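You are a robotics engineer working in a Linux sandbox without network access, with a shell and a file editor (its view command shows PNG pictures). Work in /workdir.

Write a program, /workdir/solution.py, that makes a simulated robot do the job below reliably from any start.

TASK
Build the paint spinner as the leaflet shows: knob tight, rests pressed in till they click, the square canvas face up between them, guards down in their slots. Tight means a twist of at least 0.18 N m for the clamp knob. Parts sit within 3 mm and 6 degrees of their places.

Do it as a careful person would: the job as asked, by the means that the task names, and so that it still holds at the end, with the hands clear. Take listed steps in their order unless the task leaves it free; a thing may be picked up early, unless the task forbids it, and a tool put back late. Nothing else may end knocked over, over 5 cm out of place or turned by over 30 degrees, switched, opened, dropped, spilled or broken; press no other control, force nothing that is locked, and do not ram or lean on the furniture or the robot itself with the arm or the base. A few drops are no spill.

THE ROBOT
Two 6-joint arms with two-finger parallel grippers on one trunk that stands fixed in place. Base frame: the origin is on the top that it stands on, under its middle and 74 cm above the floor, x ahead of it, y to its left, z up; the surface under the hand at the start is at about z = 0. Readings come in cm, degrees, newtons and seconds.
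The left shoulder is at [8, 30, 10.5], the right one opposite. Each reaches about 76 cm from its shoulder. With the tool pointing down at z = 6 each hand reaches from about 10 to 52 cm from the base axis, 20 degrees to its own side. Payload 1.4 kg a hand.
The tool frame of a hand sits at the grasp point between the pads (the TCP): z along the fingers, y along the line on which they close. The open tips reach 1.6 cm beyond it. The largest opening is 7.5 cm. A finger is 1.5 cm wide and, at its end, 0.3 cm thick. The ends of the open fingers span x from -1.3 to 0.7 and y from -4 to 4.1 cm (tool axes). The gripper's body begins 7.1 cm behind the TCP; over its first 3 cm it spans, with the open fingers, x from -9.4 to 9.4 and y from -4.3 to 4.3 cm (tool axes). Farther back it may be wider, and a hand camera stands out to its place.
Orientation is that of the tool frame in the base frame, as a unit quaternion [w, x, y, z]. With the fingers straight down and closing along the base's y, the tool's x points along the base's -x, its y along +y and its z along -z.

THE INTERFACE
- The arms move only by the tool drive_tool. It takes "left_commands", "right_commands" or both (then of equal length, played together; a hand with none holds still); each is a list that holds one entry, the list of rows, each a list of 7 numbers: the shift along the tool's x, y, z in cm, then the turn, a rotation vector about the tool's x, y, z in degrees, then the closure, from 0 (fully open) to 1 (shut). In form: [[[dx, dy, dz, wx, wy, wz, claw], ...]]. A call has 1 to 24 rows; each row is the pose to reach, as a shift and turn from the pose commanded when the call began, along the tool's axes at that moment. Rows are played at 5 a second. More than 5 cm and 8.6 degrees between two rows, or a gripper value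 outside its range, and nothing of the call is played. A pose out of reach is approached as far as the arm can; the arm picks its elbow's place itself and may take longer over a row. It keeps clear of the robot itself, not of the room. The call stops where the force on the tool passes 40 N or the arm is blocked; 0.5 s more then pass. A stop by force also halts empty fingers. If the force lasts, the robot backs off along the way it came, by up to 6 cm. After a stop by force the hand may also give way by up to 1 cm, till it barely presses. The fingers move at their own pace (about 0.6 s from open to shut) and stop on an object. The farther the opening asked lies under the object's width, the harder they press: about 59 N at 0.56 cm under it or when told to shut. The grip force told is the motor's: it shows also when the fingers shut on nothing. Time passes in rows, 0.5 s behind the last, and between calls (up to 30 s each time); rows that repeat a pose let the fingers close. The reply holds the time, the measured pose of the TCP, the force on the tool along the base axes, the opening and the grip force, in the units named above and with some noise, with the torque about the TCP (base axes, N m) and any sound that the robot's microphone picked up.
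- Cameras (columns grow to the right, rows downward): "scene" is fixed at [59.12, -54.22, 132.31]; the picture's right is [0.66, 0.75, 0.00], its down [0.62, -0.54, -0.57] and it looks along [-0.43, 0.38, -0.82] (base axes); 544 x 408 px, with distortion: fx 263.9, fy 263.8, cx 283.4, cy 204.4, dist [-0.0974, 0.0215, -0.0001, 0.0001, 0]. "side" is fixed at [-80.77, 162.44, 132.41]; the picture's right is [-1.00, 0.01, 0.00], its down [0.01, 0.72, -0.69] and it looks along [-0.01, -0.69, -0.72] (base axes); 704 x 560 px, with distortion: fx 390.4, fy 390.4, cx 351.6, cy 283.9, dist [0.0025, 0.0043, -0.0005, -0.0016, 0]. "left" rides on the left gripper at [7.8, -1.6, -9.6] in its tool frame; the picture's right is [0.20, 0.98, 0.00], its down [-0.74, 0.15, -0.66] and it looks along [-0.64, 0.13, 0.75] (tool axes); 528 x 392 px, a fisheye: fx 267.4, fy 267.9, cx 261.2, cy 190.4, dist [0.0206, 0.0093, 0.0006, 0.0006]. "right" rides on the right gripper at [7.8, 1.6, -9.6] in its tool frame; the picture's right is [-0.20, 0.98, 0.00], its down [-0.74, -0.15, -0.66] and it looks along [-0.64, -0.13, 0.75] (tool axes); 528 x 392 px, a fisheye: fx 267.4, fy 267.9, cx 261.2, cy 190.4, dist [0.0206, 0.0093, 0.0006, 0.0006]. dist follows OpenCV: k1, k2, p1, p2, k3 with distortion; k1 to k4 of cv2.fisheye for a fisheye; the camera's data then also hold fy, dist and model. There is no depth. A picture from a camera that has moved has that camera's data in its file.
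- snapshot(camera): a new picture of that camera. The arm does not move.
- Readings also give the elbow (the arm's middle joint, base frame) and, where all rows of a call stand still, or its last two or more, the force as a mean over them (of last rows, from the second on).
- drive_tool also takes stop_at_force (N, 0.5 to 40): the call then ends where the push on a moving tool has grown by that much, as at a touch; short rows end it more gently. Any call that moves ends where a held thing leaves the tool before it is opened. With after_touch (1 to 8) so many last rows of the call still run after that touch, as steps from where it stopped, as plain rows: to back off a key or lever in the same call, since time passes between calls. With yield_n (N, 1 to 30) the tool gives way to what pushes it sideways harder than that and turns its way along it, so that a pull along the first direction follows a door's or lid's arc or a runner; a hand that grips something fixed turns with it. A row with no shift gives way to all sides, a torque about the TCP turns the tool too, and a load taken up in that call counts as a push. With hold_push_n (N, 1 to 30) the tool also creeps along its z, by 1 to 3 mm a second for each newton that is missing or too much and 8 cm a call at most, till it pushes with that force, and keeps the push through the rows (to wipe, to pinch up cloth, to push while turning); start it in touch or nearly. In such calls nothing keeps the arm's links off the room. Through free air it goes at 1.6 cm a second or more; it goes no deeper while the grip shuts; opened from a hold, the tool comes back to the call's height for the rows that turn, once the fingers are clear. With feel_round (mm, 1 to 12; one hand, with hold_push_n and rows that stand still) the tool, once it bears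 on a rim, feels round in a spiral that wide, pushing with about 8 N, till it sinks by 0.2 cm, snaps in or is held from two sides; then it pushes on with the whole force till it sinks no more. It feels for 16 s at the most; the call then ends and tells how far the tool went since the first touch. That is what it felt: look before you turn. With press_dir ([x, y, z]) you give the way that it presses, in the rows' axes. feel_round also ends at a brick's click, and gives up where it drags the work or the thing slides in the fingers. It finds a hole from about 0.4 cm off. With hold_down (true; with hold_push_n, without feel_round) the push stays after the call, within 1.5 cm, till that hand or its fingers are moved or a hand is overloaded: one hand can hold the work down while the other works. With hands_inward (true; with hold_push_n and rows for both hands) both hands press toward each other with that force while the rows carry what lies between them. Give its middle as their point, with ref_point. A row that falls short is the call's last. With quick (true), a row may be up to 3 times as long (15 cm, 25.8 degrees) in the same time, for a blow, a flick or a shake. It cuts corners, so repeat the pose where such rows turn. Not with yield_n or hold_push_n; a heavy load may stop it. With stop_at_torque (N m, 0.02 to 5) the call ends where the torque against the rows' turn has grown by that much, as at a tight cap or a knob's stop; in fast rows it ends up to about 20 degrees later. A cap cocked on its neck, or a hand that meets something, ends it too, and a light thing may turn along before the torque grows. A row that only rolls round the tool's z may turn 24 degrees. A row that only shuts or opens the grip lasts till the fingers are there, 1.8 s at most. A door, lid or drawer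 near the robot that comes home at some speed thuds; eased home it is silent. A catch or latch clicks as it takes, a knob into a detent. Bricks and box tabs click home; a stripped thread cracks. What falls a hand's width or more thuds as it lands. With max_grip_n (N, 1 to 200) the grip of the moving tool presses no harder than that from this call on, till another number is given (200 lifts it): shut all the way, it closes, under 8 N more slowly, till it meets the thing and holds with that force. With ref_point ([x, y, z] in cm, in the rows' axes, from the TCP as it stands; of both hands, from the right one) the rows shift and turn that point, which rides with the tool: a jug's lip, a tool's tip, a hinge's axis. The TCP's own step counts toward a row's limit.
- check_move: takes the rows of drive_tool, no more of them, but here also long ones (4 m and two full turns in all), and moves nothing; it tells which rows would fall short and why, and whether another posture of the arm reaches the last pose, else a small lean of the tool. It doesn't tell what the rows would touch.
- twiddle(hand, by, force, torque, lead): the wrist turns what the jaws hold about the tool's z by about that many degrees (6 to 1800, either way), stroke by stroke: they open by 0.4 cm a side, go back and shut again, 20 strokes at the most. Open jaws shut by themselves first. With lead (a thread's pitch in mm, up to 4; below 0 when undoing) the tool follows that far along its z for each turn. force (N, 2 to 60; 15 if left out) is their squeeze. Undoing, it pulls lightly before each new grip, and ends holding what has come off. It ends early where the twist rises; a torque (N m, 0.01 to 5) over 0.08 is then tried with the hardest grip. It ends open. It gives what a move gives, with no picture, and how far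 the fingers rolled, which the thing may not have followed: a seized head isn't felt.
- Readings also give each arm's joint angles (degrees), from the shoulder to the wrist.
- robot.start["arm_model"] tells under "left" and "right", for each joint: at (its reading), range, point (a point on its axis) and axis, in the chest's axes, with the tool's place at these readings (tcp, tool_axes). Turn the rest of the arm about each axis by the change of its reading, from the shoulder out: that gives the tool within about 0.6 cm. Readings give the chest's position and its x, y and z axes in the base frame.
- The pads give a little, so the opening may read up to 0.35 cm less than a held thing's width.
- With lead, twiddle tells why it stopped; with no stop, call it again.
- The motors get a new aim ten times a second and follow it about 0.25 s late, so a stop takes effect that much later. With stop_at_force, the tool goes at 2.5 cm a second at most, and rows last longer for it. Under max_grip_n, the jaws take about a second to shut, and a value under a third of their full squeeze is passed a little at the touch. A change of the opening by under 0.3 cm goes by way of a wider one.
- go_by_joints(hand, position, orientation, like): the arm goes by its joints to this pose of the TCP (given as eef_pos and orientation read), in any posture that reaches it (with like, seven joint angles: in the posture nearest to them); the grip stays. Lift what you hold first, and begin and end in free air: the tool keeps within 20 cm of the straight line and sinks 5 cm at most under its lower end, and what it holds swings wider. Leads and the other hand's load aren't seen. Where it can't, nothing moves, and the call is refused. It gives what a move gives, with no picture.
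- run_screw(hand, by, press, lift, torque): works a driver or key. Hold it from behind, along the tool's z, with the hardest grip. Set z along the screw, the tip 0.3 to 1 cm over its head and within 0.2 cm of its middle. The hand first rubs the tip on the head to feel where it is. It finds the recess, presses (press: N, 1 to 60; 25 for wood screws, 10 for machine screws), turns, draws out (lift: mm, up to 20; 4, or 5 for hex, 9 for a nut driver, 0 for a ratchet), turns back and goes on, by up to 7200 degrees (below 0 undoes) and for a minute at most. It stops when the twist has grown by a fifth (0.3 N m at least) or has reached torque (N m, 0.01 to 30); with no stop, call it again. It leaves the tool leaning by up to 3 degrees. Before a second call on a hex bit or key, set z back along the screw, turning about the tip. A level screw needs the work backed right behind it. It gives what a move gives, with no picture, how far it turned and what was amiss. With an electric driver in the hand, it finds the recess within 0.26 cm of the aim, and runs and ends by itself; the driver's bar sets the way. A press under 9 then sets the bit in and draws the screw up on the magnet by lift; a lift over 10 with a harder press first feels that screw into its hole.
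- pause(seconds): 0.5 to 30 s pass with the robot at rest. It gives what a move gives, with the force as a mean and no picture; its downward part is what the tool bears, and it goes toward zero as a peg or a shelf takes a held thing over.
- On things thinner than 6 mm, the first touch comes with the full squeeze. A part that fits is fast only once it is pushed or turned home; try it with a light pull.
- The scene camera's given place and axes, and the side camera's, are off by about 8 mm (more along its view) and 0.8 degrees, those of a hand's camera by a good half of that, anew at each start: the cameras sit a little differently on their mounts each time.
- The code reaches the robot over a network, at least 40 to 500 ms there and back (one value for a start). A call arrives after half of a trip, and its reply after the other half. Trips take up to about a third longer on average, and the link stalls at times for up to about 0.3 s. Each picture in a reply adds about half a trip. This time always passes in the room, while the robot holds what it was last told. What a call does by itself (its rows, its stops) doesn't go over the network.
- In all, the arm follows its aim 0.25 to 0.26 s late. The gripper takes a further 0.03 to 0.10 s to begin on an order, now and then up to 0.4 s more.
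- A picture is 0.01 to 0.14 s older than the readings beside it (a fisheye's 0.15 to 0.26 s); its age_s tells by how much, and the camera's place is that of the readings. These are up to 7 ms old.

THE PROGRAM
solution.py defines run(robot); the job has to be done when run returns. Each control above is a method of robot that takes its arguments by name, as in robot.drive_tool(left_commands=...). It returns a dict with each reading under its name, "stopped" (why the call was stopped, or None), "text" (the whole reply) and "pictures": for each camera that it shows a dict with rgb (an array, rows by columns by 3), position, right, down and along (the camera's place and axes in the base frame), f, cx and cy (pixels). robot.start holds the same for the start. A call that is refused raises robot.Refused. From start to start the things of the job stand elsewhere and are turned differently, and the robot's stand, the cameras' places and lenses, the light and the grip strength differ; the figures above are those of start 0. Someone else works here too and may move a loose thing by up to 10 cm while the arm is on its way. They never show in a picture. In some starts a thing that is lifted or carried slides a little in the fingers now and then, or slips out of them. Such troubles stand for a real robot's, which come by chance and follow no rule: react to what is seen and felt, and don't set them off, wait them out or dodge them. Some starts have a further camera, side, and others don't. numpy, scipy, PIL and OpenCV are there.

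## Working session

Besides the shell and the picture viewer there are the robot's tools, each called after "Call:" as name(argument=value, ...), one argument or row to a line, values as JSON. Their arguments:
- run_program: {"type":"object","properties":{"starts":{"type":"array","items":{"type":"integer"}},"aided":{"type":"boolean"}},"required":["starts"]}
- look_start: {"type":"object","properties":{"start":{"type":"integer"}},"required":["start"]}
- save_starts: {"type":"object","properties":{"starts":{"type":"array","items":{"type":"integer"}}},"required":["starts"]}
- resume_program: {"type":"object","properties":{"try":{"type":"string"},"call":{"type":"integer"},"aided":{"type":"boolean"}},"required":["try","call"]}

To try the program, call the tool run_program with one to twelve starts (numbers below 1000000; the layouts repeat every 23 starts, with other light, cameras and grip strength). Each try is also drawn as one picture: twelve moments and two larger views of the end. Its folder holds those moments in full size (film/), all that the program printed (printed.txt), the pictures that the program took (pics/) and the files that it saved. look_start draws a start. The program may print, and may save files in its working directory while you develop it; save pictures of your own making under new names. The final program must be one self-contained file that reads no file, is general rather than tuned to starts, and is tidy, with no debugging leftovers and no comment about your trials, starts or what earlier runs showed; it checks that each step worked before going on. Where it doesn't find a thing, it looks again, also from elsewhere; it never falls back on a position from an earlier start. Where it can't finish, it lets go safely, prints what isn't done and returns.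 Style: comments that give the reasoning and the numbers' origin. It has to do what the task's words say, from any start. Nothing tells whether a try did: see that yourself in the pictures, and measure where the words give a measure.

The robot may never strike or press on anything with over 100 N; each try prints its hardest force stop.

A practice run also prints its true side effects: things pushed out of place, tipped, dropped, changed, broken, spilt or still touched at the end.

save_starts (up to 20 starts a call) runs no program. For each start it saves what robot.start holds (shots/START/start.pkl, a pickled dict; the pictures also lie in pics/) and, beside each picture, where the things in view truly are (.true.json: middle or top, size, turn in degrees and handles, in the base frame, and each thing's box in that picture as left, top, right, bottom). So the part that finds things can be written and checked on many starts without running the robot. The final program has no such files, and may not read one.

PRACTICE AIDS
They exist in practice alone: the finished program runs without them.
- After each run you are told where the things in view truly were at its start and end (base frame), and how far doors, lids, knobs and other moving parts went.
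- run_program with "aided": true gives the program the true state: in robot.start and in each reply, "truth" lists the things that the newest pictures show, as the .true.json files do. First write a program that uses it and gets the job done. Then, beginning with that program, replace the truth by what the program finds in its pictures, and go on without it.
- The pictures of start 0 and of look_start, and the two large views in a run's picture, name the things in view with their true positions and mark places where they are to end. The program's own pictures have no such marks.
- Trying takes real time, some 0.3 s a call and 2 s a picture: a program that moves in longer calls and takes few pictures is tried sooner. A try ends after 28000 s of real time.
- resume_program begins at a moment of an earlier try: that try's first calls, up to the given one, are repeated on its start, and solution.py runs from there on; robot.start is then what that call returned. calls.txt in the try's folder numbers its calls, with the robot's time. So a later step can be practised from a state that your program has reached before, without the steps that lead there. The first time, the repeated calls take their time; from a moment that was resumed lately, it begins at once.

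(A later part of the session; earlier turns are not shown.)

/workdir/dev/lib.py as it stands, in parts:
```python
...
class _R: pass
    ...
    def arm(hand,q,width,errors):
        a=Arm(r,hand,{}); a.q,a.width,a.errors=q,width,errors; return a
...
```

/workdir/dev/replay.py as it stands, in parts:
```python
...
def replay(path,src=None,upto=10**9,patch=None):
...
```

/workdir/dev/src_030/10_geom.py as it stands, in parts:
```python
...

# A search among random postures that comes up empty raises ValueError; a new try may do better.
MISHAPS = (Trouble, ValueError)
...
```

Call:
run_program(
  starts=[161,167,168,170,171,172,174,175,177,179,180,183],
  aided=true,
)

```text
start 161: the program ran to its end; ended at 1799 s after 877 calls; force stops 0; side effects: none; picture: runs/030_start161/film.png
truly, at the start (base frame, cm): spinner base middle [38.9, -19.0, 3.8], turned -84.0 degrees; ball bearing middle [13.5, -26.5, 0.4], turned 88.0 degrees; ball bearing middle [50.5, -41.4, 0.4], turned -65.0 degrees; brass spacer middle [45.6, -53.3, 0.7], turned -131.0 degrees; spinner hub middle [20.3, -24.6, 3.1], turned 92.0 degrees; black spinner arm middle [18.3, 7.7, 0.6], turned -43.0 degrees; orange spinner arm middle [13.3, -46.8, 0.6], turned -100.0 degrees; square canvas middle [41.7, -43.0, 4.2], turned -90.0 degrees; splash guard middle [43.0, 12.8, 7.5], turned -26.0 degrees; splash guard middle [41.3, 9.2, 7.5], turned -26.0 degrees; splash guard middle [39.5, 5.6, 7.5], turned -26.0 degrees; splash guard middle [37.8, 2.0, 7.5], turned -26.0 degrees; clamp knob middle [31.3, -51.9, 2.2], turned -152.0 degrees; canvas rest middle [21.1, -45.7, 2.2], turned 86.0 degrees; canvas rest middle [26.9, -46.2, 2.2], turned 86.0 degrees; canvas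 rest middle [20.6, -51.5, 2.2], turned 86.0 degrees
truly, at the end (base frame, cm): spinner base middle [36.0, -19.7, 3.8], turned -83.0 degrees; ball bearing middle [35.9, -19.7, 2.9], turned -83.0 degrees; ball bearing middle [36.0, -19.7, 5.1], turned -2.0 degrees; spinner hub middle [35.9, -19.8, 6.0], turned -81.0 degrees; black spinner arm middle [35.9, -19.8, 7.1], turned -53.0 degrees; orange spinner arm middle [35.9, -19.8, 7.1], turned -142.0 degrees; square canvas middle [35.8, -19.9, 10.2], turned -52.0 degrees; splash guard middle [24.3, -21.0, 7.8], turned -83.0 degrees; splash guard middle [37.4, -31.4, 7.8], turned 7.0 degrees; splash guard middle [34.7, -8.1, 7.8], turned 7.0 degrees; splash guard middle [47.6, -18.3, 7.8], turned -83.0 degrees; clamp knob middle [35.9, -19.8, 8.6], turned 35.0 degrees; canvas rest middle [41.3, -15.5, 8.7], turned -117.0 degrees; canvas rest middle [40.0, -25.4, 8.7], turned 139.0 degrees; canvas rest middle [30.4, -24.1, 8.7], turned 67.0 degrees; canvas rest middle [31.7, -14.2, 8.7], turned -147.0 degrees

start 167: the program ran to its end; ended at 1962 s after 853 calls; force stops 0; side effects: none; picture: runs/030_start167/film.png
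truly, at the start (base frame, cm): spinner base middle [39.5, -3.9, 3.8], turned -92.0 degrees; ball bearing middle [16.8, -19.3, 0.4], turned 158.0 degrees; ball bearing middle [33.3, -44.9, 0.4], turned -82.0 degrees; brass spacer middle [16.7, 1.3, 0.7], turned 142.0 degrees; spinner hub middle [36.1, -24.9, 4.3], turned -121.0 degrees; black spinner arm middle [12.3, 10.2, 0.6], turned -70.0 degrees; orange spinner arm middle [12.2, -8.4, 0.6], turned -175.0 degrees; square canvas middle [46.8, -28.5, 4.2], turned -90.0 degrees; splash guard middle [35.7, 26.8, 7.5], turned 0.0 degrees; splash guard middle [35.8, 22.5, 7.5], turned 1.0 degrees; splash guard middle [35.8, 18.7, 7.5], turned 0.0 degrees; splash guard middle [35.8, 14.7, 7.5], turned 0.0 degrees; clamp knob middle [35.8, -35.6, 2.2], turned -45.0 degrees; canvas rest middle [22.4, -28.4, 2.2], turned 87.0 degrees; canvas rest middle [28.2, -28.8, 2.2], turned 87.0 degrees; canvas rest middle [22.1, -34.2, 2.2], turned 87.0 degrees
truly, at the end (base frame, cm): spinner base middle [39.5, -4.0, 3.8], turned -92.0 degrees; spinner hub middle [39.6, -4.0, 6.0], turned 17.0 degrees; black spinner arm middle [39.6, -3.9, 7.1], turned -36.0 degrees; orange spinner arm middle [39.6, -3.9, 7.1], turned -128.0 degrees; square canvas middle [39.5, -3.8, 10.2], turned -38.0 degrees; splash guard middle [39.8, 7.7, 7.8], turned -2.0 degrees; splash guard middle [27.9, -3.7, 7.8], turned -92.0 degrees; splash guard middle [51.2, -4.4, 7.8], turned -92.0 degrees; splash guard middle [39.2, -15.6, 7.8], turned -2.0 degrees; clamp knob middle [39.6, -4.0, 8.6], turned 105.0 degrees; canvas rest middle [35.3, -9.4, 8.7], turned -132.0 degrees; canvas rest middle [45.2, -8.0, 8.7], turned -19.0 degrees; canvas rest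 middle [34.0, 0.2, 8.7], turned -177.0 degrees; canvas rest middle [43.8, 1.6, 8.7], turned -167.0 degrees; short frame rail middle [29.8, 42.1, 0.6], turned 0.0 degrees; spinner parts board middle [29.0, -28.3, 0.6], turned -94.0 degrees

start 168: the program ran to its end; ended at 167 s after 75 calls; force stops 0; side effects: none; picture: runs/030_start168/film.png
truly, at the start (base frame, cm): spinner base middle [39.6, -20.1, 3.8], turned -87.0 degrees; ball bearing middle [20.0, -15.6, 0.4], turned 5.0 degrees; ball bearing middle [22.0, -8.0, 0.4], turned -118.0 degrees; brass spacer middle [28.2, -41.2, 1.9], turned -172.0 degrees; spinner hub middle [12.5, -42.0, 3.1], turned 99.0 degrees; black spinner arm middle [22.2, 7.3, 0.6], turned 62.0 degrees; orange spinner arm middle [10.9, -12.7, 0.6], turned -118.0 degrees; square canvas middle [45.4, -48.7, 4.2], turned -103.0 degrees; splash guard middle [44.3, 14.6, 7.5], turned 1.0 degrees; splash guard middle [44.4, 10.6, 7.5], turned 1.0 degrees; splash guard middle [44.5, 6.6, 7.5], turned 1.0 degrees; splash guard middle [44.5, 2.6, 7.5], turned 1.0 degrees; clamp knob middle [33.6, -53.8, 2.2], turned 79.0 degrees; canvas rest middle [22.7, -45.8, 2.2], turned 79.0 degrees; canvas rest middle [28.4, -46.9, 2.2], turned 79.0 degrees; canvas rest middle [21.6, -51.5, 2.2], turned 79.0 degrees
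truly, at the end (base frame, cm): spinner base middle [39.6, -20.1, 3.8], turned -87.0 degrees; ball bearing middle [20.0, -15.6, 0.4], turned 5.0 degrees; ball bearing middle [22.0, -8.0, 0.4], turned -118.0 degrees; brass spacer middle [28.2, -41.2, 1.9], turned -172.0 degrees; spinner hub middle [12.5, -42.0, 3.1], turned 99.0 degrees; black spinner arm middle [22.2, 7.3, 0.6], turned 62.0 degrees; orange spinner arm middle [10.9, -12.7, 0.6], turned -118.0 degrees; square canvas middle [45.4, -48.7, 4.2], turned -103.0 degrees; splash guard middle [44.3, 14.6, 7.5], turned 1.0 degrees; splash guard middle [44.4, 10.6, 7.5], turned 1.0 degrees; splash guard middle [44.5, 6.6, 7.5], turned 1.0 degrees; splash guard middle [44.5, 2.6, 7.5], turned 1.0 degrees; clamp knob middle [33.6, -53.8, 2.2], turned 79.0 degrees; canvas rest middle [22.7, -45.8, 2.2], turned 79.0 degrees; canvas rest middle [28.4, -46.9, 2.2], turned 79.0 degrees; canvas rest middle [21.6, -51.5, 2.2], turned 79.0 degrees
ValueError: zero-size array to reduction operation maximum which has no identity

start 170: the program ran to its end; ended at 1876 s after 881 calls; force stops 0; side effects: none; picture: runs/030_start170/film.png
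truly, at the start (base frame, cm): spinner base middle [39.0, 1.2, 3.8], turned -93.0 degrees; ball bearing middle [19.5, 1.2, 0.4], turned 10.0 degrees; brass spacer middle [43.3, -34.1, 0.7], turned -20.0 degrees; spinner hub middle [35.6, -22.3, 4.3], turned 89.0 degrees; black spinner arm middle [15.1, 11.8, 0.6], turned -140.0 degrees; orange spinner arm middle [13.8, -15.3, 0.6], turned -111.0 degrees; square canvas middle [47.1, -22.8, 4.2], turned -91.0 degrees; splash guard middle [49.0, 34.0, 7.5], turned -22.0 degrees; splash guard middle [47.5, 30.3, 7.5], turned -22.0 degrees; splash guard middle [45.9, 26.6, 7.5], turned -22.0 degrees; splash guard middle [44.4, 22.9, 7.5], turned -22.0 degrees; clamp knob middle [40.3, -30.0, 1.6], turned -84.0 degrees; canvas rest middle [23.4, -23.0, 2.2], turned 89.0 degrees; canvas rest middle [29.2, -23.1, 2.2], turned 89.0 degrees; canvas rest middle [23.3, -28.8, 2.2], turned 89.0 degrees; canvas rest middle [29.1, -28.9, 2.2], turned 89.0 degrees
truly, at the end (base frame, cm): spinner base middle [39.0, 1.2, 3.8], turned -93.0 degrees; spinner hub middle [39.0, 1.1, 6.0], turned -33.0 degrees; black spinner arm middle [38.9, 1.2, 7.1], turned 46.0 degrees; orange spinner arm middle [38.9, 1.2, 7.1], turned -42.0 degrees; square canvas middle [38.9, 1.3, 10.2], turned -42.0 degrees; splash guard middle [50.7, 0.6, 7.8], turned -93.0 degrees; splash guard middle [38.5, -10.5, 7.8], turned -2.0 degrees; splash guard middle [27.4, 1.8, 7.8], turned -93.0 degrees; splash guard middle [39.5, 13.0, 7.8], turned -3.0 degrees; canvas rest middle [44.1, -3.5, 8.7], turned -53.0 degrees; canvas rest middle [33.8, 5.9, 8.7], turned -162.0 degrees; canvas rest middle [43.8, 6.2, 8.7], turned -12.0 degrees; canvas rest middle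 [34.1, -3.8, 8.6], turned 45.0 degrees; short frame rail middle [29.8, 47.1, 0.6], turned 0.0 degrees; long divider middle [34.3, 41.5, 0.5], turned 0.0 degrees; spinner parts board middle [29.9, -22.6, 0.6], turned -90.0 degrees

start 171: the simulator could not run this start; take another

start 172: the program ran to its end; ended at 954 s after 375 calls; force stops 0; side effects: none; picture: runs/030_start172/film.png
truly, at the start (base frame, cm): spinner base middle [38.5, -27.7, 3.8], turned -91.0 degrees; ball bearing middle [18.5, -21.8, 0.4], turned -26.0 degrees; ball bearing middle [11.5, -42.0, 0.4], turned 18.0 degrees; brass spacer middle [12.4, -54.8, 0.7], turned -157.0 degrees; spinner hub middle [34.4, -69.1, 3.1], turned 38.0 degrees; black spinner arm middle [22.2, -12.5, 0.6], turned -90.0 degrees; orange spinner arm middle [15.9, -23.1, 0.6], turned 108.0 degrees; square canvas middle [46.8, -53.5, 4.2], turned -90.0 degrees; splash guard middle [40.9, 3.9, 7.5], turned 12.0 degrees; splash guard middle [41.8, 0.0, 7.5], turned 12.0 degrees; splash guard middle [42.6, -3.9, 7.5], turned 12.0 degrees; splash guard middle [43.5, -7.8, 7.5], turned 12.0 degrees; clamp knob middle [37.0, -58.7, 2.2], turned 97.0 degrees; canvas rest middle [24.2, -54.5, 2.2], turned 97.0 degrees; canvas rest middle [30.0, -53.7, 2.2], turned 97.0 degrees; canvas rest middle [24.9, -60.2, 2.2], turned 97.0 degrees
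truly, at the end (base frame, cm): spinner base middle [38.5, -27.7, 3.8], turned -91.0 degrees; spinner hub middle [38.5, -27.6, 6.0], turned 98.0 degrees; black spinner arm middle [38.6, -27.7, 7.1], turned 165.0 degrees; orange spinner arm middle [9.7, -26.8, 0.6], turned 108.0 degrees; square canvas middle [46.8, -53.5, 4.2], turned -90.0 degrees; splash guard middle [40.9, 3.9, 7.5], turned 12.0 degrees; splash guard middle [41.8, 0.0, 7.5], turned 12.0 degrees; splash guard middle [42.6, -3.9, 7.5], turned 12.0 degrees; splash guard middle [43.5, -7.8, 7.5], turned 12.0 degrees; clamp knob middle [37.0, -58.7, 2.2], turned 97.0 degrees; canvas rest middle [24.2, -54.5, 2.2], turned 97.0 degrees; canvas rest middle [30.0, -53.7, 2.2], turned 97.0 degrees; canvas rest middle [24.9, -60.2, 2.2], turned 97.0 degrees; canvas rest middle [30.7, -59.5, 2.2], turned 97.0 degrees; spinner parts board middle [30.3, -53.3, 0.6], turned -83.0 degrees; long frame rail middle [22.8, 42.5, 0.6], turned -90.0 degrees
<run_path>.Trouble: no hand can take the orange arm

start 174: the program ran to its end; ended at 2231 s after 1031 calls; force stops 0; side effects: none; picture: runs/030_start174/film.png
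truly, at the start (base frame, cm): spinner base middle [39.5, -19.0, 3.8], turned -90.0 degrees; ball bearing middle [18.7, -18.8, 1.6], turned 62.0 degrees; brass spacer middle [32.9, -36.6, 0.8], turned -73.0 degrees; spinner hub middle [24.4, -42.6, 4.3], turned 98.0 degrees; black spinner arm middle [13.0, -11.4, 0.6], turned 179.0 degrees; orange spinner arm middle [18.9, -24.4, 0.6], turned -95.0 degrees; square canvas middle [45.2, -44.7, 4.2], turned -71.0 degrees; splash guard middle [28.8, 11.4, 7.5], turned -8.0 degrees; splash guard middle [28.3, 7.4, 7.5], turned -8.0 degrees; splash guard middle [27.8, 3.5, 7.5], turned -8.0 degrees; splash guard middle [27.3, -0.5, 7.5], turned -8.0 degrees; clamp knob middle [33.4, -53.0, 2.2], turned 171.0 degrees; canvas rest middle [19.9, -49.1, 2.2], turned 106.0 degrees; canvas rest middle [25.5, -47.4, 2.2], turned 106.0 degrees; canvas rest middle [21.6, -54.6, 2.2], turned 106.0 degrees; canvas rest middle [27.2, -53.0, 2.2], turned 106.0 degrees
truly, at the end (base frame, cm): spinner base middle [39.5, -19.0, 3.8], turned -90.0 degrees; spinner hub middle [39.4, -19.0, 6.0], turned -127.0 degrees; black spinner arm middle [39.4, -19.0, 7.1], turned -121.0 degrees; orange spinner arm middle [39.4, -19.0, 7.1], turned -29.0 degrees; square canvas middle [39.4, -18.9, 10.3], turned -29.0 degrees; splash guard middle [51.1, -19.0, 7.8], turned -90.0 degrees; splash guard middle [27.8, -19.1, 7.8], turned -90.0 degrees; splash guard middle [39.6, -7.3, 7.8], turned 0.0 degrees; splash guard middle [39.6, -30.7, 7.8], turned 0.0 degrees; clamp knob middle [39.4, -19.0, 8.6], turned -52.0 degrees; canvas rest middle [35.8, -24.9, 8.6], turned 0.0 degrees; canvas rest middle [45.5, -22.4, 8.7], turned 76.0 degrees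; canvas rest middle [33.4, -15.6, 8.7], turned -106.0 degrees; canvas rest middle [43.0, -13.0, 8.7], turned 163.0 degrees; spinner parts board middle [25.9, -47.2, 0.6], turned -73.0 degrees; short frame rail middle [29.8, 32.5, 0.6], turned 0.0 degrees

start 175: the program ran to its end; ended at 1993 s after 891 calls; force stops 0; side effects: none; picture: runs/030_start175/film.png
truly, at the start (base frame, cm): spinner base middle [38.7, -27.9, 3.8], turned -91.0 degrees; ball bearing middle [35.8, -48.9, 1.6], turned 118.0 degrees; ball bearing middle [9.6, -48.6, 0.4], turned 86.0 degrees; brass spacer middle [15.1, -45.7, 0.7], turned -150.0 degrees; spinner hub middle [47.6, -63.7, 3.1], turned 0.0 degrees; black spinner arm middle [20.5, -20.3, 0.6], turned 90.0 degrees; orange spinner arm middle [9.7, -12.6, 0.6], turned 119.0 degrees; square canvas middle [46.1, -52.1, 4.2], turned -90.0 degrees; splash guard middle [41.5, 2.3, 7.5], turned -6.0 degrees; splash guard middle [41.1, -1.7, 7.5], turned -6.0 degrees; splash guard middle [40.6, -5.7, 7.5], turned -6.0 degrees; splash guard middle [40.2, -9.6, 7.5], turned -6.0 degrees; clamp knob middle [33.5, -63.2, 2.2], turned 90.0 degrees; canvas rest middle [21.3, -57.5, 2.2], turned 90.0 degrees; canvas rest middle [27.1, -57.5, 2.2], turned 90.0 degrees; canvas rest middle [21.3, -63.3, 2.2], turned 90.0 degrees
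truly, at the end (base frame, cm): spinner base middle [38.7, -27.9, 3.8], turned -91.0 degrees; spinner hub middle [38.8, -28.0, 6.0], turned -23.0 degrees; black spinner arm middle [38.8, -28.0, 7.1], turned -120.0 degrees; orange spinner arm middle [38.8, -28.0, 7.1], turned -28.0 degrees; square canvas middle [38.3, -27.8, 10.8], turned -27.0 degrees; splash guard middle [41.5, 2.3, 7.5], turned -6.0 degrees; splash guard middle [41.1, -1.7, 7.5], turned -6.0 degrees; splash guard middle [40.6, -5.7, 7.5], turned -6.0 degrees; splash guard middle [40.2, -9.6, 7.5], turned -6.0 degrees; canvas rest middle [32.7, -24.8, 8.6], turned -106.0 degrees; canvas rest middle [42.3, -22.0, 8.7], turned 163.0 degrees; canvas rest middle [35.3, -34.1, 8.7], turned -30.0 degrees; canvas rest middle [44.9, -31.3, 8.6], turned 75.0 degrees; canvas block middle [46.2, -52.1, 2.4], turned 90.0 degrees; spinner parts board middle [27.6, -57.2, 0.6], turned -89.0 degrees; long frame rail middle [22.8, 42.5, 0.6], turned -90.0 degrees
TimeoutError: dev time limit

start 177: the program ran to its end; ended at 1979 s after 883 calls; force stops 0; side effects: none; picture: runs/030_start177/film.png
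truly, at the start (base frame, cm): spinner base middle [39.5, -29.0, 3.8], turned -90.0 degrees; ball bearing middle [32.0, -72.9, 0.4], turned 87.0 degrees; ball bearing middle [15.7, -47.2, 0.4], turned -125.0 degrees; brass spacer middle [40.9, -44.1, 0.7], turned -82.0 degrees; black spinner arm middle [20.6, -7.1, 0.6], turned 70.0 degrees; orange spinner arm middle [20.3, -34.2, 0.6], turned -76.0 degrees; square canvas middle [46.2, -55.4, 4.2], turned -88.0 degrees; splash guard middle [37.3, 4.6, 7.5], turned 3.0 degrees; splash guard middle [37.5, 0.6, 7.5], turned 3.0 degrees; splash guard middle [37.7, -3.4, 7.5], turned 3.0 degrees; splash guard middle [37.9, -7.4, 7.5], turned 3.0 degrees; clamp knob middle [35.3, -59.8, 2.2], turned 90.0 degrees; canvas rest middle [23.1, -54.0, 2.2], turned 90.0 degrees; canvas rest middle [28.9, -54.0, 2.2], turned 90.0 degrees; canvas rest middle [23.1, -59.8, 2.2], turned 90.0 degrees; canvas rest middle [28.9, -59.8, 2.2], turned 90.0 degrees
truly, at the end (base frame, cm): spinner base middle [39.5, -29.0, 3.8], turned -90.0 degrees; spinner hub middle [39.5, -29.0, 6.0], turned -88.0 degrees; black spinner arm middle [39.6, -28.9, 7.1], turned 131.0 degrees; orange spinner arm middle [39.6, -29.0, 7.1], turned -138.0 degrees; square canvas middle [25.5, -71.8, 0.9], turned 81.0 degrees; splash guard middle [37.3, 4.6, 7.5], turned 3.0 degrees; splash guard middle [37.5, 0.6, 7.5], turned 3.0 degrees; splash guard middle [37.7, -3.4, 7.5], turned 3.0 degrees; splash guard middle [37.9, -7.4, 7.5], turned 3.0 degrees; clamp knob middle [39.5, -29.0, 8.6], turned -80.0 degrees; canvas rest middle [35.1, -23.7, 8.7], turned -139.0 degrees; canvas rest middle [44.1, -34.2, 8.7], turned 36.0 degrees; canvas rest middle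 [34.4, -33.6, 8.7], turned -30.0 degrees; canvas rest middle [44.8, -24.3, 8.7], turned 150.0 degrees; guard stand middle [37.6, -1.4, 2.0], turned -87.0 degrees; long frame rail middle [22.8, 42.5, 0.6], turned -90.0 degrees
TimeoutError: dev time limit

start 179: the program ran to its end; ended at 1824 s after 766 calls; force stops 0; side effects: none; picture: runs/030_start179/film.png
truly, at the start (base frame, cm): spinner base middle [39.5, -14.0, 3.8], turned -90.0 degrees; ball bearing middle [21.4, -22.6, 1.6], turned -175.0 degrees; brass spacer middle [38.3, -50.1, 0.7], turned 59.0 degrees; spinner hub middle [18.9, -16.2, 3.1], turned 13.0 degrees; black spinner arm middle [19.5, 9.4, 0.6], turned 90.0 degrees; orange spinner arm middle [22.2, -17.9, 0.6], turned -92.0 degrees; square canvas middle [41.1, -36.6, 4.2], turned -90.0 degrees; splash guard middle [37.3, 19.7, 7.5], turned 11.0 degrees; splash guard middle [38.1, 15.7, 7.5], turned 11.0 degrees; splash guard middle [38.9, 11.8, 7.5], turned 11.0 degrees; splash guard middle [39.6, 7.9, 7.5], turned 11.0 degrees; clamp knob middle [37.0, -44.5, 1.0], turned -2.0 degrees; canvas rest middle [16.2, -39.5, 2.2], turned 85.0 degrees; canvas rest middle [22.0, -39.9, 2.2], turned 85.0 degrees; canvas rest middle [15.7, -45.2, 2.2], turned 85.0 degrees; canvas rest middle [21.5, -45.7, 2.2], turned 85.0 degrees
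truly, at the end (base frame, cm): spinner base middle [39.5, -14.0, 3.8], turned -90.0 degrees; ball bearing middle [39.5, -14.0, 5.1], turned -45.0 degrees; spinner hub middle [39.6, -14.0, 6.0], turned -136.0 degrees; black spinner arm middle [39.6, -14.0, 7.1], turned -131.0 degrees; orange spinner arm middle [39.6, -14.0, 7.1], turned 139.0 degrees; square canvas middle [39.6, -14.0, 10.2], turned -41.0 degrees; splash guard middle [27.8, -13.9, 7.8], turned -90.0 degrees; splash guard middle [51.3, -14.0, 7.8], turned -90.0 degrees; splash guard middle [39.5, -2.2, 7.8], turned 0.0 degrees; splash guard middle [39.6, -25.7, 7.8], turned 0.0 degrees; canvas rest middle [35.0, -19.2, 8.7], turned -64.0 degrees; canvas rest middle [34.4, -9.5, 8.7], turned -171.0 degrees; canvas rest middle [44.2, -8.8, 8.7], turned 147.0 degrees; canvas rest middle [44.9, -18.6, 8.7], turned 41.0 degrees; spinner parts board middle [22.5, -39.7, 0.6], turned -94.0 degrees; short frame rail middle [29.8, 37.5, 0.6], turned 0.0 degrees

start 180: the program ran to its end; ended at 772 s after 290 calls; force stops 0; side effects: none; picture: runs/030_start180/film.png
truly, at the start (base frame, cm): spinner base middle [37.4, -12.7, 3.8], turned -90.0 degrees; ball bearing middle [14.4, -51.9, 0.4], turned 149.0 degrees; ball bearing middle [30.5, -57.2, 0.4], turned -34.0 degrees; brass spacer middle [37.8, -48.9, 0.7], turned -172.0 degrees; spinner hub middle [14.2, -28.1, 3.1], turned 176.0 degrees; black spinner arm middle [18.9, 9.1, 0.6], turned -50.0 degrees; orange spinner arm middle [9.6, -15.2, 0.6], turned -162.0 degrees; square canvas middle [46.6, -39.4, 4.2], turned -94.0 degrees; splash guard middle [47.6, 18.9, 7.5], turned 9.0 degrees; splash guard middle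 [48.3, 14.9, 7.5], turned 9.0 degrees; splash guard middle [48.9, 11.0, 7.5], turned 9.0 degrees; splash guard middle [49.5, 7.0, 7.5], turned 9.0 degrees; clamp knob middle [36.2, -41.9, 2.2], turned 169.0 degrees; canvas rest middle [22.0, -38.1, 2.2], turned 91.0 degrees; canvas rest middle [27.8, -37.9, 2.2], turned 91.0 degrees; canvas rest middle [22.1, -43.9, 2.2], turned 91.0 degrees
truly, at the end (base frame, cm): spinner base middle [37.4, -12.7, 3.8], turned -90.0 degrees; ball bearing middle [37.2, -12.9, 5.4], turned -134.0 degrees; ball bearing middle [37.5, -12.7, 2.9], turned 26.0 degrees; brass spacer middle [37.5, -12.7, 4.0], turned -110.0 degrees; spinner hub middle [12.1, -31.2, 3.1], turned 171.0 degrees; black spinner arm middle [18.9, 9.1, 0.6], turned -50.0 degrees; orange spinner arm middle [9.6, -15.2, 0.6], turned -162.0 degrees; square canvas middle [46.6, -39.4, 4.2], turned -94.0 degrees; splash guard middle [47.6, 18.9, 7.5], turned 9.0 degrees; splash guard middle [48.3, 14.9, 7.5], turned 9.0 degrees; splash guard middle [48.9, 11.0, 7.5], turned 9.0 degrees; splash guard middle [49.5, 7.0, 7.5], turned 9.0 degrees; clamp knob middle [36.2, -41.9, 2.2], turned 169.0 degrees; canvas rest middle [22.0, -38.1, 2.2], turned 91.0 degrees; canvas rest middle [27.8, -37.9, 2.2], turned 91.0 degrees; canvas rest middle [22.1, -43.9, 2.2], turned 91.0 degrees
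<run_path>.Trouble: no hand can take the hub

start 183: the program ran to its end; ended at 2180 s after 870 calls; force stops 0; side effects: none; picture: runs/030_start183/film.png
truly, at the start (base frame, cm): spinner base middle [38.0, -8.7, 3.8], turned -90.0 degrees; ball bearing middle [27.0, -47.3, 0.4], turned 120.0 degrees; spinner hub middle [16.0, -17.3, 3.1], turned 114.0 degrees; black spinner arm middle [20.9, 6.0, 0.6], turned -94.0 degrees; orange spinner arm middle [11.8, 4.8, 0.6], turned -107.0 degrees; square canvas middle [40.8, -32.1, 4.2], turned -79.0 degrees; splash guard middle [40.7, 22.5, 7.5], turned -26.0 degrees; splash guard middle [38.9, 18.6, 7.5], turned -26.0 degrees; splash guard middle [37.2, 15.3, 7.5], turned -26.0 degrees; splash guard middle [35.4, 11.7, 7.5], turned -26.0 degrees; clamp knob middle [39.3, -40.7, 1.0], turned 110.0 degrees; canvas rest middle [18.9, -34.3, 2.2], turned 97.0 degrees; canvas rest middle [24.7, -33.6, 2.2], turned 97.0 degrees; canvas rest middle [25.4, -39.4, 2.2], turned 97.0 degrees; long divider middle [34.3, 31.5, 0.5], turned 0.0 degrees; short divider middle [41.5, 38.8, 0.5], turned -90.0 degrees
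truly, at the end (base frame, cm): spinner base middle [38.0, -8.8, 3.8], turned -90.0 degrees; spinner hub middle [38.0, -8.8, 6.0], turned 25.0 degrees; black spinner arm middle [38.0, -8.9, 7.1], turned 154.0 degrees; orange spinner arm middle [38.0, -8.9, 7.1], turned -117.0 degrees; square canvas middle [38.0, -9.0, 10.2], turned -27.0 degrees; splash guard middle [26.3, -8.8, 7.8], turned -90.0 degrees; splash guard middle [38.0, 3.0, 7.8], turned 0.0 degrees; splash guard middle [38.1, -20.4, 7.8], turned -180.0 degrees; splash guard middle [49.7, -8.8, 7.8], turned -90.0 degrees; clamp knob middle [38.0, -8.8, 8.6], turned -137.0 degrees; canvas rest middle [41.2, -2.8, 8.7], turned 117.0 degrees; canvas rest middle [31.7, -5.9, 8.7], turned -110.0 degrees; canvas rest middle [44.2, -11.9, 8.7], turned 39.0 degrees; canvas rest middle [34.7, -15.1, 8.6], turned -53.0 degrees; short frame rail middle [29.8, 37.1, 0.6], turned 0.0 degrees; short frame rail middle [29.8, 42.5, 0.6], turned 0.0 degrees
```

```bash
cd /workdir/dev; cat n.sh; tail -30 ../runs/030_start168/notes.txt | cut -c1-220; tail -20 ../runs/030_start168/printed.txt | cut -c1-200; for s in 161 167 170 172 174 175 177 179 180 183; do echo == $s; grep -h TROUBLE ../runs/030_start$s/notes.txt | cut -c1-130; done
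```

```text
# n.sh run            -> overview ; n.sh run from to [grep -v pattern] -> details
f=/workdir/runs/$1/notes.txt
if [ -z "$2" ]; then grep -E "TROUBLE|CHECKPOINT|BASE MOVED|real " $f | sed -E 's/CHECKPOINT (done )?//; s/TROUBLE //; s/[A-Za-z]*\(.(.*).\)/!\1/; s/^\[([0-9]+) [0-9]+s\]/\1/; s/ \{.*//' | cut -c1-60 | tr '\n' ';'; echo
else awk -v a=$2 -v b=$3 '{n=substr($1,2)+0; if (n>=a && n<=b) print}' $f | grep -vE "${4:-anchor}" | sed -E 's/ +/ /g; s/^\[([0-9]+) [0-9]+s\]/\1/; s/stopped in row [0-9]+ //; s/; the commanded.*//' | cut -c1-190; fi
[75 166s] Traceback (most recent call last):
  File "solution.py", line 2756, in run
    try: _run(REC)
         ~~~~^^^^^
  File "solution.py", line 2684, in run
    b = Builder(robot); b.survey(); checkpoint('survey', b)
                        ~~~~~~~~^^
  File "solution.py", line 1415, in survey
    self.calibrate_arm(arm)
    ~~~~~~~~~~~~~~~~~~^^^^^
  File "solution.py", line 1319, in calibrate_arm
    q = q[good >= min(0.85 * good.max(), *np.sort(good)[-25 if sighting else -6:])]
                             ~~~~~~~~^^
    return umr_maximum(a, axis, None, out, keepdims, initial, where)
ValueError: zero-size array to reduction operation maximum which has no identity

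[75 166s] real 153 cpu 21 {'drive_tool': 82, 'snapshot': 36}
ValueError: zero-size array to reduction operation maximum which has no identity
== 161
[111 298s] TROUBLE OutOfReach('the left arm would meet the robot') 
[613 1299s] TROUBLE Lost('the canvas is no longer where it was') 
== 167
[456 1090s] TROUBLE Lost('stopped in row 7 (right hand): the held thing left the tool; the commanded pose is now the measured one'
[791 1826s] TROUBLE Lost('the guard is no longer where it was') 
== 170
[267 545s] TROUBLE Lost('the orange arm is no longer where it was') 
[792 1689s] TROUBLE Lost('the guard is no longer where it was') 
[815 1743s] TROUBLE Lost('the guard is no longer where it was') 
== 172
[102 268s] TROUBLE Trouble('the fingers meet something beside the bearing') 
[312 662s] TROUBLE Lost('the orange arm is no longer where it was') 
[327 715s] TROUBLE OutOfReach('the right arm would meet the robot') 
[330 720s] TROUBLE Trouble('no hand can take the orange arm') 
[343 796s] TROUBLE OutOfReach('the right arm would meet the robot') 
[346 802s] TROUBLE Trouble('no hand can take the orange arm') 
[358 875s] TROUBLE OutOfReach('the right arm would meet the robot') 
[361 881s] TROUBLE Trouble('no hand can take the orange arm') 
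[372 948s] TROUBLE OutOfReach('the right arm would meet the robot') 
[375 954s] TROUBLE Trouble('no hand can take the orange arm') 
== 174
[373 890s] TROUBLE OutOfReach('the right arm would meet the robot') 
[970 2114s] TROUBLE Lost('the guard is no longer where it was') 
== 175
[705 1548s] TROUBLE Lost('the canvas is no longer where it was') 
[797 1760s] TROUBLE Trouble('no canvas is to be seen') 
[875 1946s] TROUBLE Trouble('no canvas is to be seen') 
== 177
[652 1430s] TROUBLE Lost('the canvas is no longer where it was') 
[676 1483s] TROUBLE Lost('stopped in row 9 (right hand): the held thing left the tool; the commanded pose is now the measured one'
[792 1767s] TROUBLE Trouble('no canvas is to be seen') 
== 179
[256 618s] TROUBLE Lost('stopped in row 9 (right hand): the held thing left the tool; the commanded pose is now the measured one')
== 180
[205 523s] TROUBLE OutOfReach('the left arm would meet the robot') 
[242 626s] TROUBLE Trouble('no hand can take the hub') 
[263 690s] TROUBLE OutOfReach('the left arm would meet the robot') 
[275 720s] TROUBLE Trouble('no hand can take the hub') 
[283 748s] TROUBLE Trouble('no hand can take the hub') 
[290 771s] TROUBLE Trouble('no hand can take the hub') 
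== 183
[630 1595s] TROUBLE Lost('the canvas is no longer where it was') 
[644 1638s] TROUBLE Lost('the canvas is no longer where it was') 
```

```bash
cd /workdir/dev && cat rp.py; cat pic.py; tail -22 ../runs/030_start168/calls.txt | cut -c1-120; sed -n '/^def calibrate/,/^def [a-z]/p' src/30_view.py; sed -n '/^def guess_base/,/^def calibrate/p' src/30_view.py
```

```text
# replay with hooks: FITS = every fit_part call (call no, kind, start, views, result), VIEWS by call no
import sys; sys.path.insert(0,'/workdir/dev')
exec(open('/workdir/dev/lib.py').read())
from replay import replay,End
import io
def rp(run,upto=None,quiet=True):
    path='/workdir/runs/'+run; FITS=[]; VIEWS={}
    upto=upto or len(pickle.load(open(path+'/log.pkl','rb')))-2
    def patch(G):
        if quiet: G['_NOTES']=io.StringIO()
        fp=G['fit_part']; lk=G['Arm'].look
        def f(kind,pose,views,*a):
            r=fp(kind,pose,views,*a); FITS.append((G['REC'].n,kind,pose,views,a,r)); return r
        def l(s):
            v=lk(s); VIEWS[G['REC'].n]=v; v.truth=G['REC'].last_truth; v.n=G['REC'].n; return v
        G['fit_part']=f; G['Arm'].look=l
    G,b=replay(path,patch=patch,upto=upto)
    return G,b,FITS,VIEWS
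# pic.py run n n n ... -> a.png
import sys,pickle,cv2,numpy as np
L=pickle.load(open('/workdir/runs/%s/log.pkl'%sys.argv[1],'rb')); ims=[]
for n in map(int,sys.argv[2:]):
    while L[n][0]!='snapshot': n-=1
    p=list(L[n][2]['pictures'].values())[0]; im=cv2.imdecode(p['rgb'],1)[...,::-1].copy(); cv2.putText(im,'%d %s'%(n,L[n][1]['camera']),(5,20),0,.6,(0,255,0),2); ims.append(im)
c=2 if len(ims)<5 else 3
while len(ims)%c: ims.append(0*ims[0])
cv2.imwrite('/workdir/dev/a.png',np.vstack([np.hstack(ims[i:i+c]) for i in range(0,len(ims),c)]))
54 127.3 s drive_tool
55 127.3 s snapshot
56 130.8 s drive_tool
57 130.9 s snapshot
58 135.3 s drive_tool
59 135.3 s snapshot
60 138.1 s drive_tool
61 138.1 s snapshot
62 143.3 s drive_tool
63 145.8 s drive_tool
64 145.9 s snapshot
65 149.5 s drive_tool
66 149.5 s snapshot
67 152.3 s drive_tool
68 152.3 s snapshot
69 157.3 s drive_tool
70 160.7 s drive_tool
71 160.7 s snapshot
72 163.6 s drive_tool
73 163.7 s snapshot
74 166.4 s drive_tool
75 166.6 s snapshot
def calibrate(arm, fingers, sightings, base, base_is_known):
    """Sets the arm's errors so that all its sightings show the base in one place; returns that
    place. The first arm to be calibrated settles where the base is, and the second goes by it."""
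    q = np.array([s.view.q for s in sightings])
    # Gear play and the age of a picture leave about 0.7 mm and 0.15 degree that no model explains.
    play = np.diag([0.07] * 3 + [0.15] * 3) ** 2
    weights = [inverse(np.linalg.cholesky(inverse(s.information) + play)) for s in sightings]

    def moved_base(x):
        return base @ upright([x[-3], x[-2], 0], x[-1])

    def residuals(x):
        errors = x[:-3]
        expected = inverse(arm.frames(q, errors)[-1] @ arm.mount(errors)) @ moved_base(x)
        misses = [w @ untwist(inverse(s.seen) @ e) for w, s, e in zip(weights, sightings, expected)]
        return np.concatenate(misses + [errors / ERROR_SPREAD, fingers[1] @ (errors[MOUNT_ERROR] - fingers[0]),
                                        x[-3:] / (0.001 if base_is_known else 20)])

    x = solve(residuals, np.r_[arm.errors, 0, 0, 0], 3)[0]
    arm.errors = x[:-3]
    return moved_base(x)


def guess_base(view, tilts=(0,)):
    """The rough pose at which the base shows, or None. The camera's pose may be out by any of these `tilts`."""
    ahead = view.at_height([view.centre[0], 90], TRAY_Z)
    spots, areas = find_spots(view, shift(ahead), 36, 9)
    best, best_score = None, 5.5
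    for about_x, about_y in grid(tilts, tilts):
        error = shift(view.eye) @ turn(0, about_x) @ turn(1, about_y) @ shift(-view.eye)
        rays = place(error, spots) - view.eye
        score, pose = match_marks(view.eye + rays * (TRAY_Z - view.eye[2]) / rays[:, 2:], areas)
        if score > best_score:
            best, best_score = inverse(error) @ pose, score
    return best


class Sighting:
    """The base as one picture shows it: its pose in the camera's frame, and how sure that is."""

    def __init__(self, view, seen, information, marks):
        self.view, self.seen, self.information, self.marks = view, seen, information, marks


def sight_base(view, base, slack=(0.2, 0.3), least=4):
    """Fits the marks to the spots in a picture. `slack` is how far (cm, degrees) the base may
    seem off `base`. Returns None unless at least `least` marks fit to a pixel."""
    seen, taken = inverse(view.pose) @ base, view.pose
    prior, error = np.repeat(slack, 3), np.zeros(6)
    for gate in (0.8, 0.5, 0.3) if slack[0] > 0.5 else (0.55,):
        view.pose = base @ inverse(seen @ twist(error))
        spots, areas = find_spots(view, base @ shift(TRAY_Z * UP), 13, 13)
        pixels, view.pose = view.pixels(spots), taken
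        if len(spots) < least:
            return None
        gaps = norm(place(base, MARK_POINTS)[:, None] - spots)
        nearest = gaps.argmin(1)
        # A mark that is partly hidden has the wrong area, and its middle would mislead.
        used = (gaps.min(1) < gate) & (np.abs(areas[nearest] - MARKS[:, 2]) < 0.13 + 0.17 * MARKS[:, 2])

        def misses(e):
            return view.pixels(MARK_POINTS[used], inverse(seen @ twist(e))) - pixels[nearest[used]]

        while True:
            if used.sum() < min(least, 6):
                return None
            error, information = solve(lambda e: np.r_[misses(e).ravel() / 0.25, e / prior], error)
            off = norm(misses(error))
            if off.max() < 0.8:
                break
            used[np.flatnonzero(used)[off.argmax()]] = False
    if used.sum() < least:
        return None
    return Sighting(view, seen @ twist(error), information - np.diag(0.99 / prior ** 2), used.sum())


def calibrate(arm, fingers, sightings, base, base_is_known):
```

```bash
cd /workdir/dev && cat replay.py | head -50; cat > t66.py <<'EOF'
exec(open('rp.py').read())
import replay as R
path='/workdir/runs/030_start168'
def patch(G):
    G['_NOTES']=io.StringIO(); c0=G['calibrate']; cp=G['Bench'].camera_postures
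    def c(arm,f,s,base,k):
        r=c0(arm,f,s,base,k); print(G['REC'].n,arm.hand,len(s),s[-1].marks,arm.errors[:9].round(1),r[:2,3].round(1),s[-1].view.q.round()); return r
    G['calibrate']=c
    def p(s,arm,*a,**k):
        r=cp(s,arm,*a,**k); print('  postures',len(r[0]),arm.other.q.round(),arm.caution); return r
    G['Bench'].camera_postures=p
try: G,b=R.replay(path,patch=patch)
except Exception as e: print(repr(e))
EOF
time python3 t66.py 2>&1 | tail -40
```

```text
import pickle,cv2,sys,numpy as np
class End(BaseException): pass
class Refused(Exception): pass
def dec(r):
    r=dict(r); r['pictures']={h:dict(p,rgb=cv2.imdecode(p['rgb'],1)) for h,p in r.get('pictures',{}).items()}; return r
class Replay:
    is_replay=True; Refused=Refused
    def __init__(s,path,upto=10**9):
        s.log=pickle.load(open(path+'/log.pkl','rb')); s.start=dec(s.log[0][2]); s.i=0; s.upto=upto
    def __getattr__(s,n):
        def f(**k):
            s.i+=1
            if s.i>=len(s.log) or s.i>s.upto: raise End('end of log')
            m,kk,r=s.log[s.i]
            if m!=n: raise End(f'diverged at {s.i}: {m} logged, {n} asked')
            if 'refused' in r: raise Refused(r['refused'])
            return dec(r)
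        return f
def replay(path,src=None,upto=10**9,patch=None):
    G={'__name__':'sol'}; f=src or path+'/solution.py'; exec(compile(open(f).read(),f,'exec'),G)
    if patch: patch(G)
    B=[]; init=G['Bench'].__init__
    def ini(s,*a): B.append(s); init(s,*a)
    G['Bench'].__init__=ini
    try: G['run'](Replay(path,upto))
    except (End,G['Trouble']) as e: print(e)
    return G,(B or [None])[0]
if __name__=='__main__': replay(*sys.argv[1:])
  postures 169 [ 25. -25.  90.  80.  -0.   0.] 0.0
12 right 2 21 [ 0.  -0.2 -0.2 -0.8  1.6  1.4 -0.   0.   0.1] [ 40.1 -20.4] [-44.  -1.  94.  83. -48.  66.]
  postures 147 [ 25. -25.  90.  80.  -0.   0.] 0.0
14 right 3 21 [-0.  -0.2 -0.2 -0.7  1.7  1.4  0.   0.   0.1] [ 40.  -20.5] [ 13. -20. 114.  50.   6. 103.]
  postures 155 [ 25. -25.  90.  80.  -0.   0.] 0.0
16 right 4 20 [ 0.  -0.2 -0.3 -0.5  1.7  1.5  0.  -0.   0.1] [ 40.  -20.5] [-30. -37. 140.  28. -45.  74.]
  postures 147 [ 25. -25.  90.  80.  -0.   0.] 0.0
19 right 5 20 [-0.  -0.2 -0.4 -0.5  1.7  1.5  0.  -0.   0.1] [ 40.  -20.4] [   3.  -33.  134.   33.  -24. -113.]
  postures 171 [ 25. -25.  90.  80.  -0.   0.] 0.0
21 right 6 19 [ 0.  -0.3 -0.3 -0.5  1.7  1.5  0.   0.   0.1] [ 40.  -20.4] [ 32. -32. 130.  36.  12. -96.]
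  postures 178 [ 25. -25.  90.  80.  -0.   0.] 0.0
23 right 7 20 [ 0.  -0.3 -0.3 -0.6  1.7  1.5  0.  -0.   0.1] [ 39.9 -20.4] [ 17.  -6.  92.  83. -13. -36.]
  postures 115 [-45. -25.  90.  80.   1.   1.] 0.0
49 left 1 18 [ 0.1  0.1  0.2  3.3  0.2  1.4  1.4 -0.5 -0. ] [ 39.9 -20.4] [-75. -12. 136. -17. -28. 110.]
  postures 28 [-45. -25.  90.  80.   1.   0.] 0.0
52 left 2 15 [-0.5 -0.  -0.   4.2 -0.7  0.9  1.8 -0.6 -0. ] [ 39.9 -20.4] [-91.  14.  72.  78. -31.  39.]
  postures 5 [-45. -25.  90.  80.   1.   0.] 0.0
  postures 7 [-45. -25.  89.  80.   1.   0.] 0.0
57 left 3 11 [-0.5  0.1 -0.4  4.2 -0.9  0.9  1.9 -0.4 -0. ] [ 39.9 -20.4] [-61. -29. 111.  50.  -1. -67.]
  postures 6 [-45. -25.  89.  80.   1.   0.] 0.0
  postures 3 [-45. -25.  89.  80.   1.   0.] 0.0
61 left 4 14 [-0.7  0.  -0.3  4.2 -1.   0.8  2.  -0.4 -0.1] [ 39.9 -20.4] [-55. -39. 134.   8.   7. -74.]
  postures 6 [-45. -25.  89.  80.   1.   0.] 0.0
  postures 3 [-45. -25.  90.  80.   1.   0.] 0.0
  postures 3 [-45. -25.  90.  80.   1.   0.] 0.0
  postures 1 [-45. -25.  90.  80.   1.   0.] 0.0
71 left 5 13 [-0.7  0.  -0.4  4.1 -0.9  0.9  2.2 -0.3 -0.1] [ 39.9 -20.4] [-27. -28. 125.  13.  39. -75.]
  postures 3 [-45. -25.  89.  80.   1.   0.] 0.0
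  postures 1 [-45. -25.  89.  80.   1.   0.] 0.0
75 left 6 16 [-0.7 -0.  -0.4  4.1 -0.9  0.9  2.1 -0.2 -0.2] [ 39.9 -20.4] [-31. -31. 125.  24.  29. -99.]
  postures 0 [-45. -25.  89.  80.   1.   0.] 0.0
ValueError('zero-size array to reduction operation maximum which has no identity')
real	0m19.760s
user	0m18.278s
sys	0m1.406s
```

```bash
cd /workdir/dev && for s in 161 167 170 174 175 177 179 183; do echo $s $(grep -h "sight canvas" ../runs/030_start$s/notes.txt | sed -E 's/ +/ /g; s/sight canvas//; s/ [0-9]+s\]//' | tr '\n' ';'); done; for s in 161 167 170 174 179 183; do echo $s $(grep -h "sight guard" ../runs/030_start$s/notes.txt | awk '{print $1,$5}' | tr '\n' ';'); done; sh n.sh 030_start175 668 730
```

```text
161 [611 0.67 [ 0.12 -0.36 -0.21];[613 0.55 [ 2.41 -0.31 -0.07];[635 0.67 [ 0.04 -0.11 -0.17];[640 0.64 [ 0.04 -0.14 0.03];[642 0.65 [ 0.02 -0. -0.05];
167 [624 0.66 [ 0.23 -0.22 -0.2 ];[628 0.54 [-0.11 -0.06 0.05];[631 0.5 [-0.05 -0.03 -0.02];
170 [661 0.78 [ 0.29 0.07 -0.36];[663 0.69 [-0.05 0.07 -0.01];
174 [807 0.61 [ 0.62 -0.68 -0.42];[810 0.61 [-0.09 0.12 0.06];
175 [651 0.76 [ 0.5 -0.67 -0.26];[656 0.71 [-0.19 0.39 -0.02];[658 0.55 [ 0.36 -0.87 0.05];[663 0.59 [ 0.12 -0.2 -0.09];[700 0.8 [-0.86 1.03 0. ];[705 0.6 [ 7.66 -4.72 -0. ];
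177 [647 0.7 [ 0.28 -0.64 -0.12];[652 0.73 [ 4.17 -1.3 -0.53];
179 [593 0.64 [ 0.19 -0.22 -0.19];[595 0.56 [-0.01 -0.01 0.04];
183 [627 0.65 [ 0.41 0.02 -0.27];[630 0.62 [ 4.53 -0.94 -0.61];[642 0.67 [ 0.28 -0.24 -0.23];[644 0.62 [ 4.8 -0.91 -0.71];[656 0.68 [ 0.33 -0.26 -0.22];[658 0.57 [-0.02 0.11 0.09];
161 [665 0.66;[669 0.66;[672 0.66;[730 0.69;[732 0.66;[764 0.55;[769 0.47;[806 0.3;[808 0.59;[835 0.48;[838 0.59;[840 0.63;
167 [655 0.68;[659 0.68;[662 0.68;[703 0.67;[707 0.68;[740 0.55;[743 0.54;[748 0.58;[787 0.34;[791 0.15;[815 0.44;[818 0.46;
170 [687 0.61;[690 0.61;[692 0.61;[719 0.62;[722 0.6;[753 0.57;[757 0.41;[792 0.26;[815 0.27;[839 0.29;[844 0.36;
174 [835 0.53;[838 0.59;[870 0.67;[872 0.66;[910 0.41;[913 0.3;[916 0.37;[919 0.37;[970 0.19;[1000 0.57;[1005 0.53;
179 [622 0.64;[624 0.57;[626 0.6;[656 0.67;[660 0.64;[693 0.65;[696 0.6;[699 0.63;[730 0.36;[732 0.48;[734 0.48;
183 [683 0.66;[687 0.66;[722 0.69;[724 0.69;[753 0.46;[756 0.6;[788 0.66;[793 0.58;[796 0.62;[835 0.68;[837 0.66;
672 held canvas 0.55 [-0.59 0.34 0.06 1.26 -0.36 -5.56] (-0.80 -0.80 13.32 t5.2 y57.6) | can -1.6,-0.3 z12.7 y-32 t5
672 cross 0.78 (0.08 -0.07 6.47 t0.2 y-27.5) | ora 0.1,-0.1 z6.5 y-27 t0
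672 lower 0.44 (0.08 -0.09 6.46 t0.0 y-119.3) | bla 0.1,-0.1 z6.5 y-119 t0
678 held canvas 0.59 [-0.09 0.18 -0.09 -0.18 0.09 -0.65] (-0.14 0.03 11.38 t6.1 y61.8) | can -0.8,0.5 z10.6 y-27 t6
680 slide -0.15 (-0.01 -0.08 9.94 t5.0 y62.8) F0,1,1 M0.06 w1.76 | can -0.6,0.3 z9.6 y-26 t4
683 text: the right forearm leant on something, up to 4 N
685 confirm canvas 104 0.71 (-0.31 -0.11 9.57 t5.6 y63.5) | can -0.4,0.1 z9.3 y-26 t6
692 confirm canvas 104 0.75 (-0.37 0.19 9.75 t5.5 y63.4) | can -0.4,0.1 z9.3 y-26 t6
697 confirm canvas 104 0.82 (-0.46 0.19 9.78 t5.7 y63.4) | can -0.4,0.1 z9.3 y-26 t6
697 canvas [(np.float64(2.831694850634818), 0)]
697 == canvas 104 left 2.83 [ 0.96 -0.26 -0.07] [-5.23 -3.34 0.92] 4.0 (0.05 -0.04 9.52 t2.5 y-27.5)
700 sight canvas 0.8 [-0.86 1.03 0. ]
705 sight canvas 0.6 [ 7.66 -4.72 -0. ]
705 TROUBLE Lost('the canvas is no longer where it was') 
718 canvas 0.07 0.09 0.05 0.04
718 canvas 0.07 0.09 0.05 0.04
718 canvas 0.07 0.09 0.05 0.04
```

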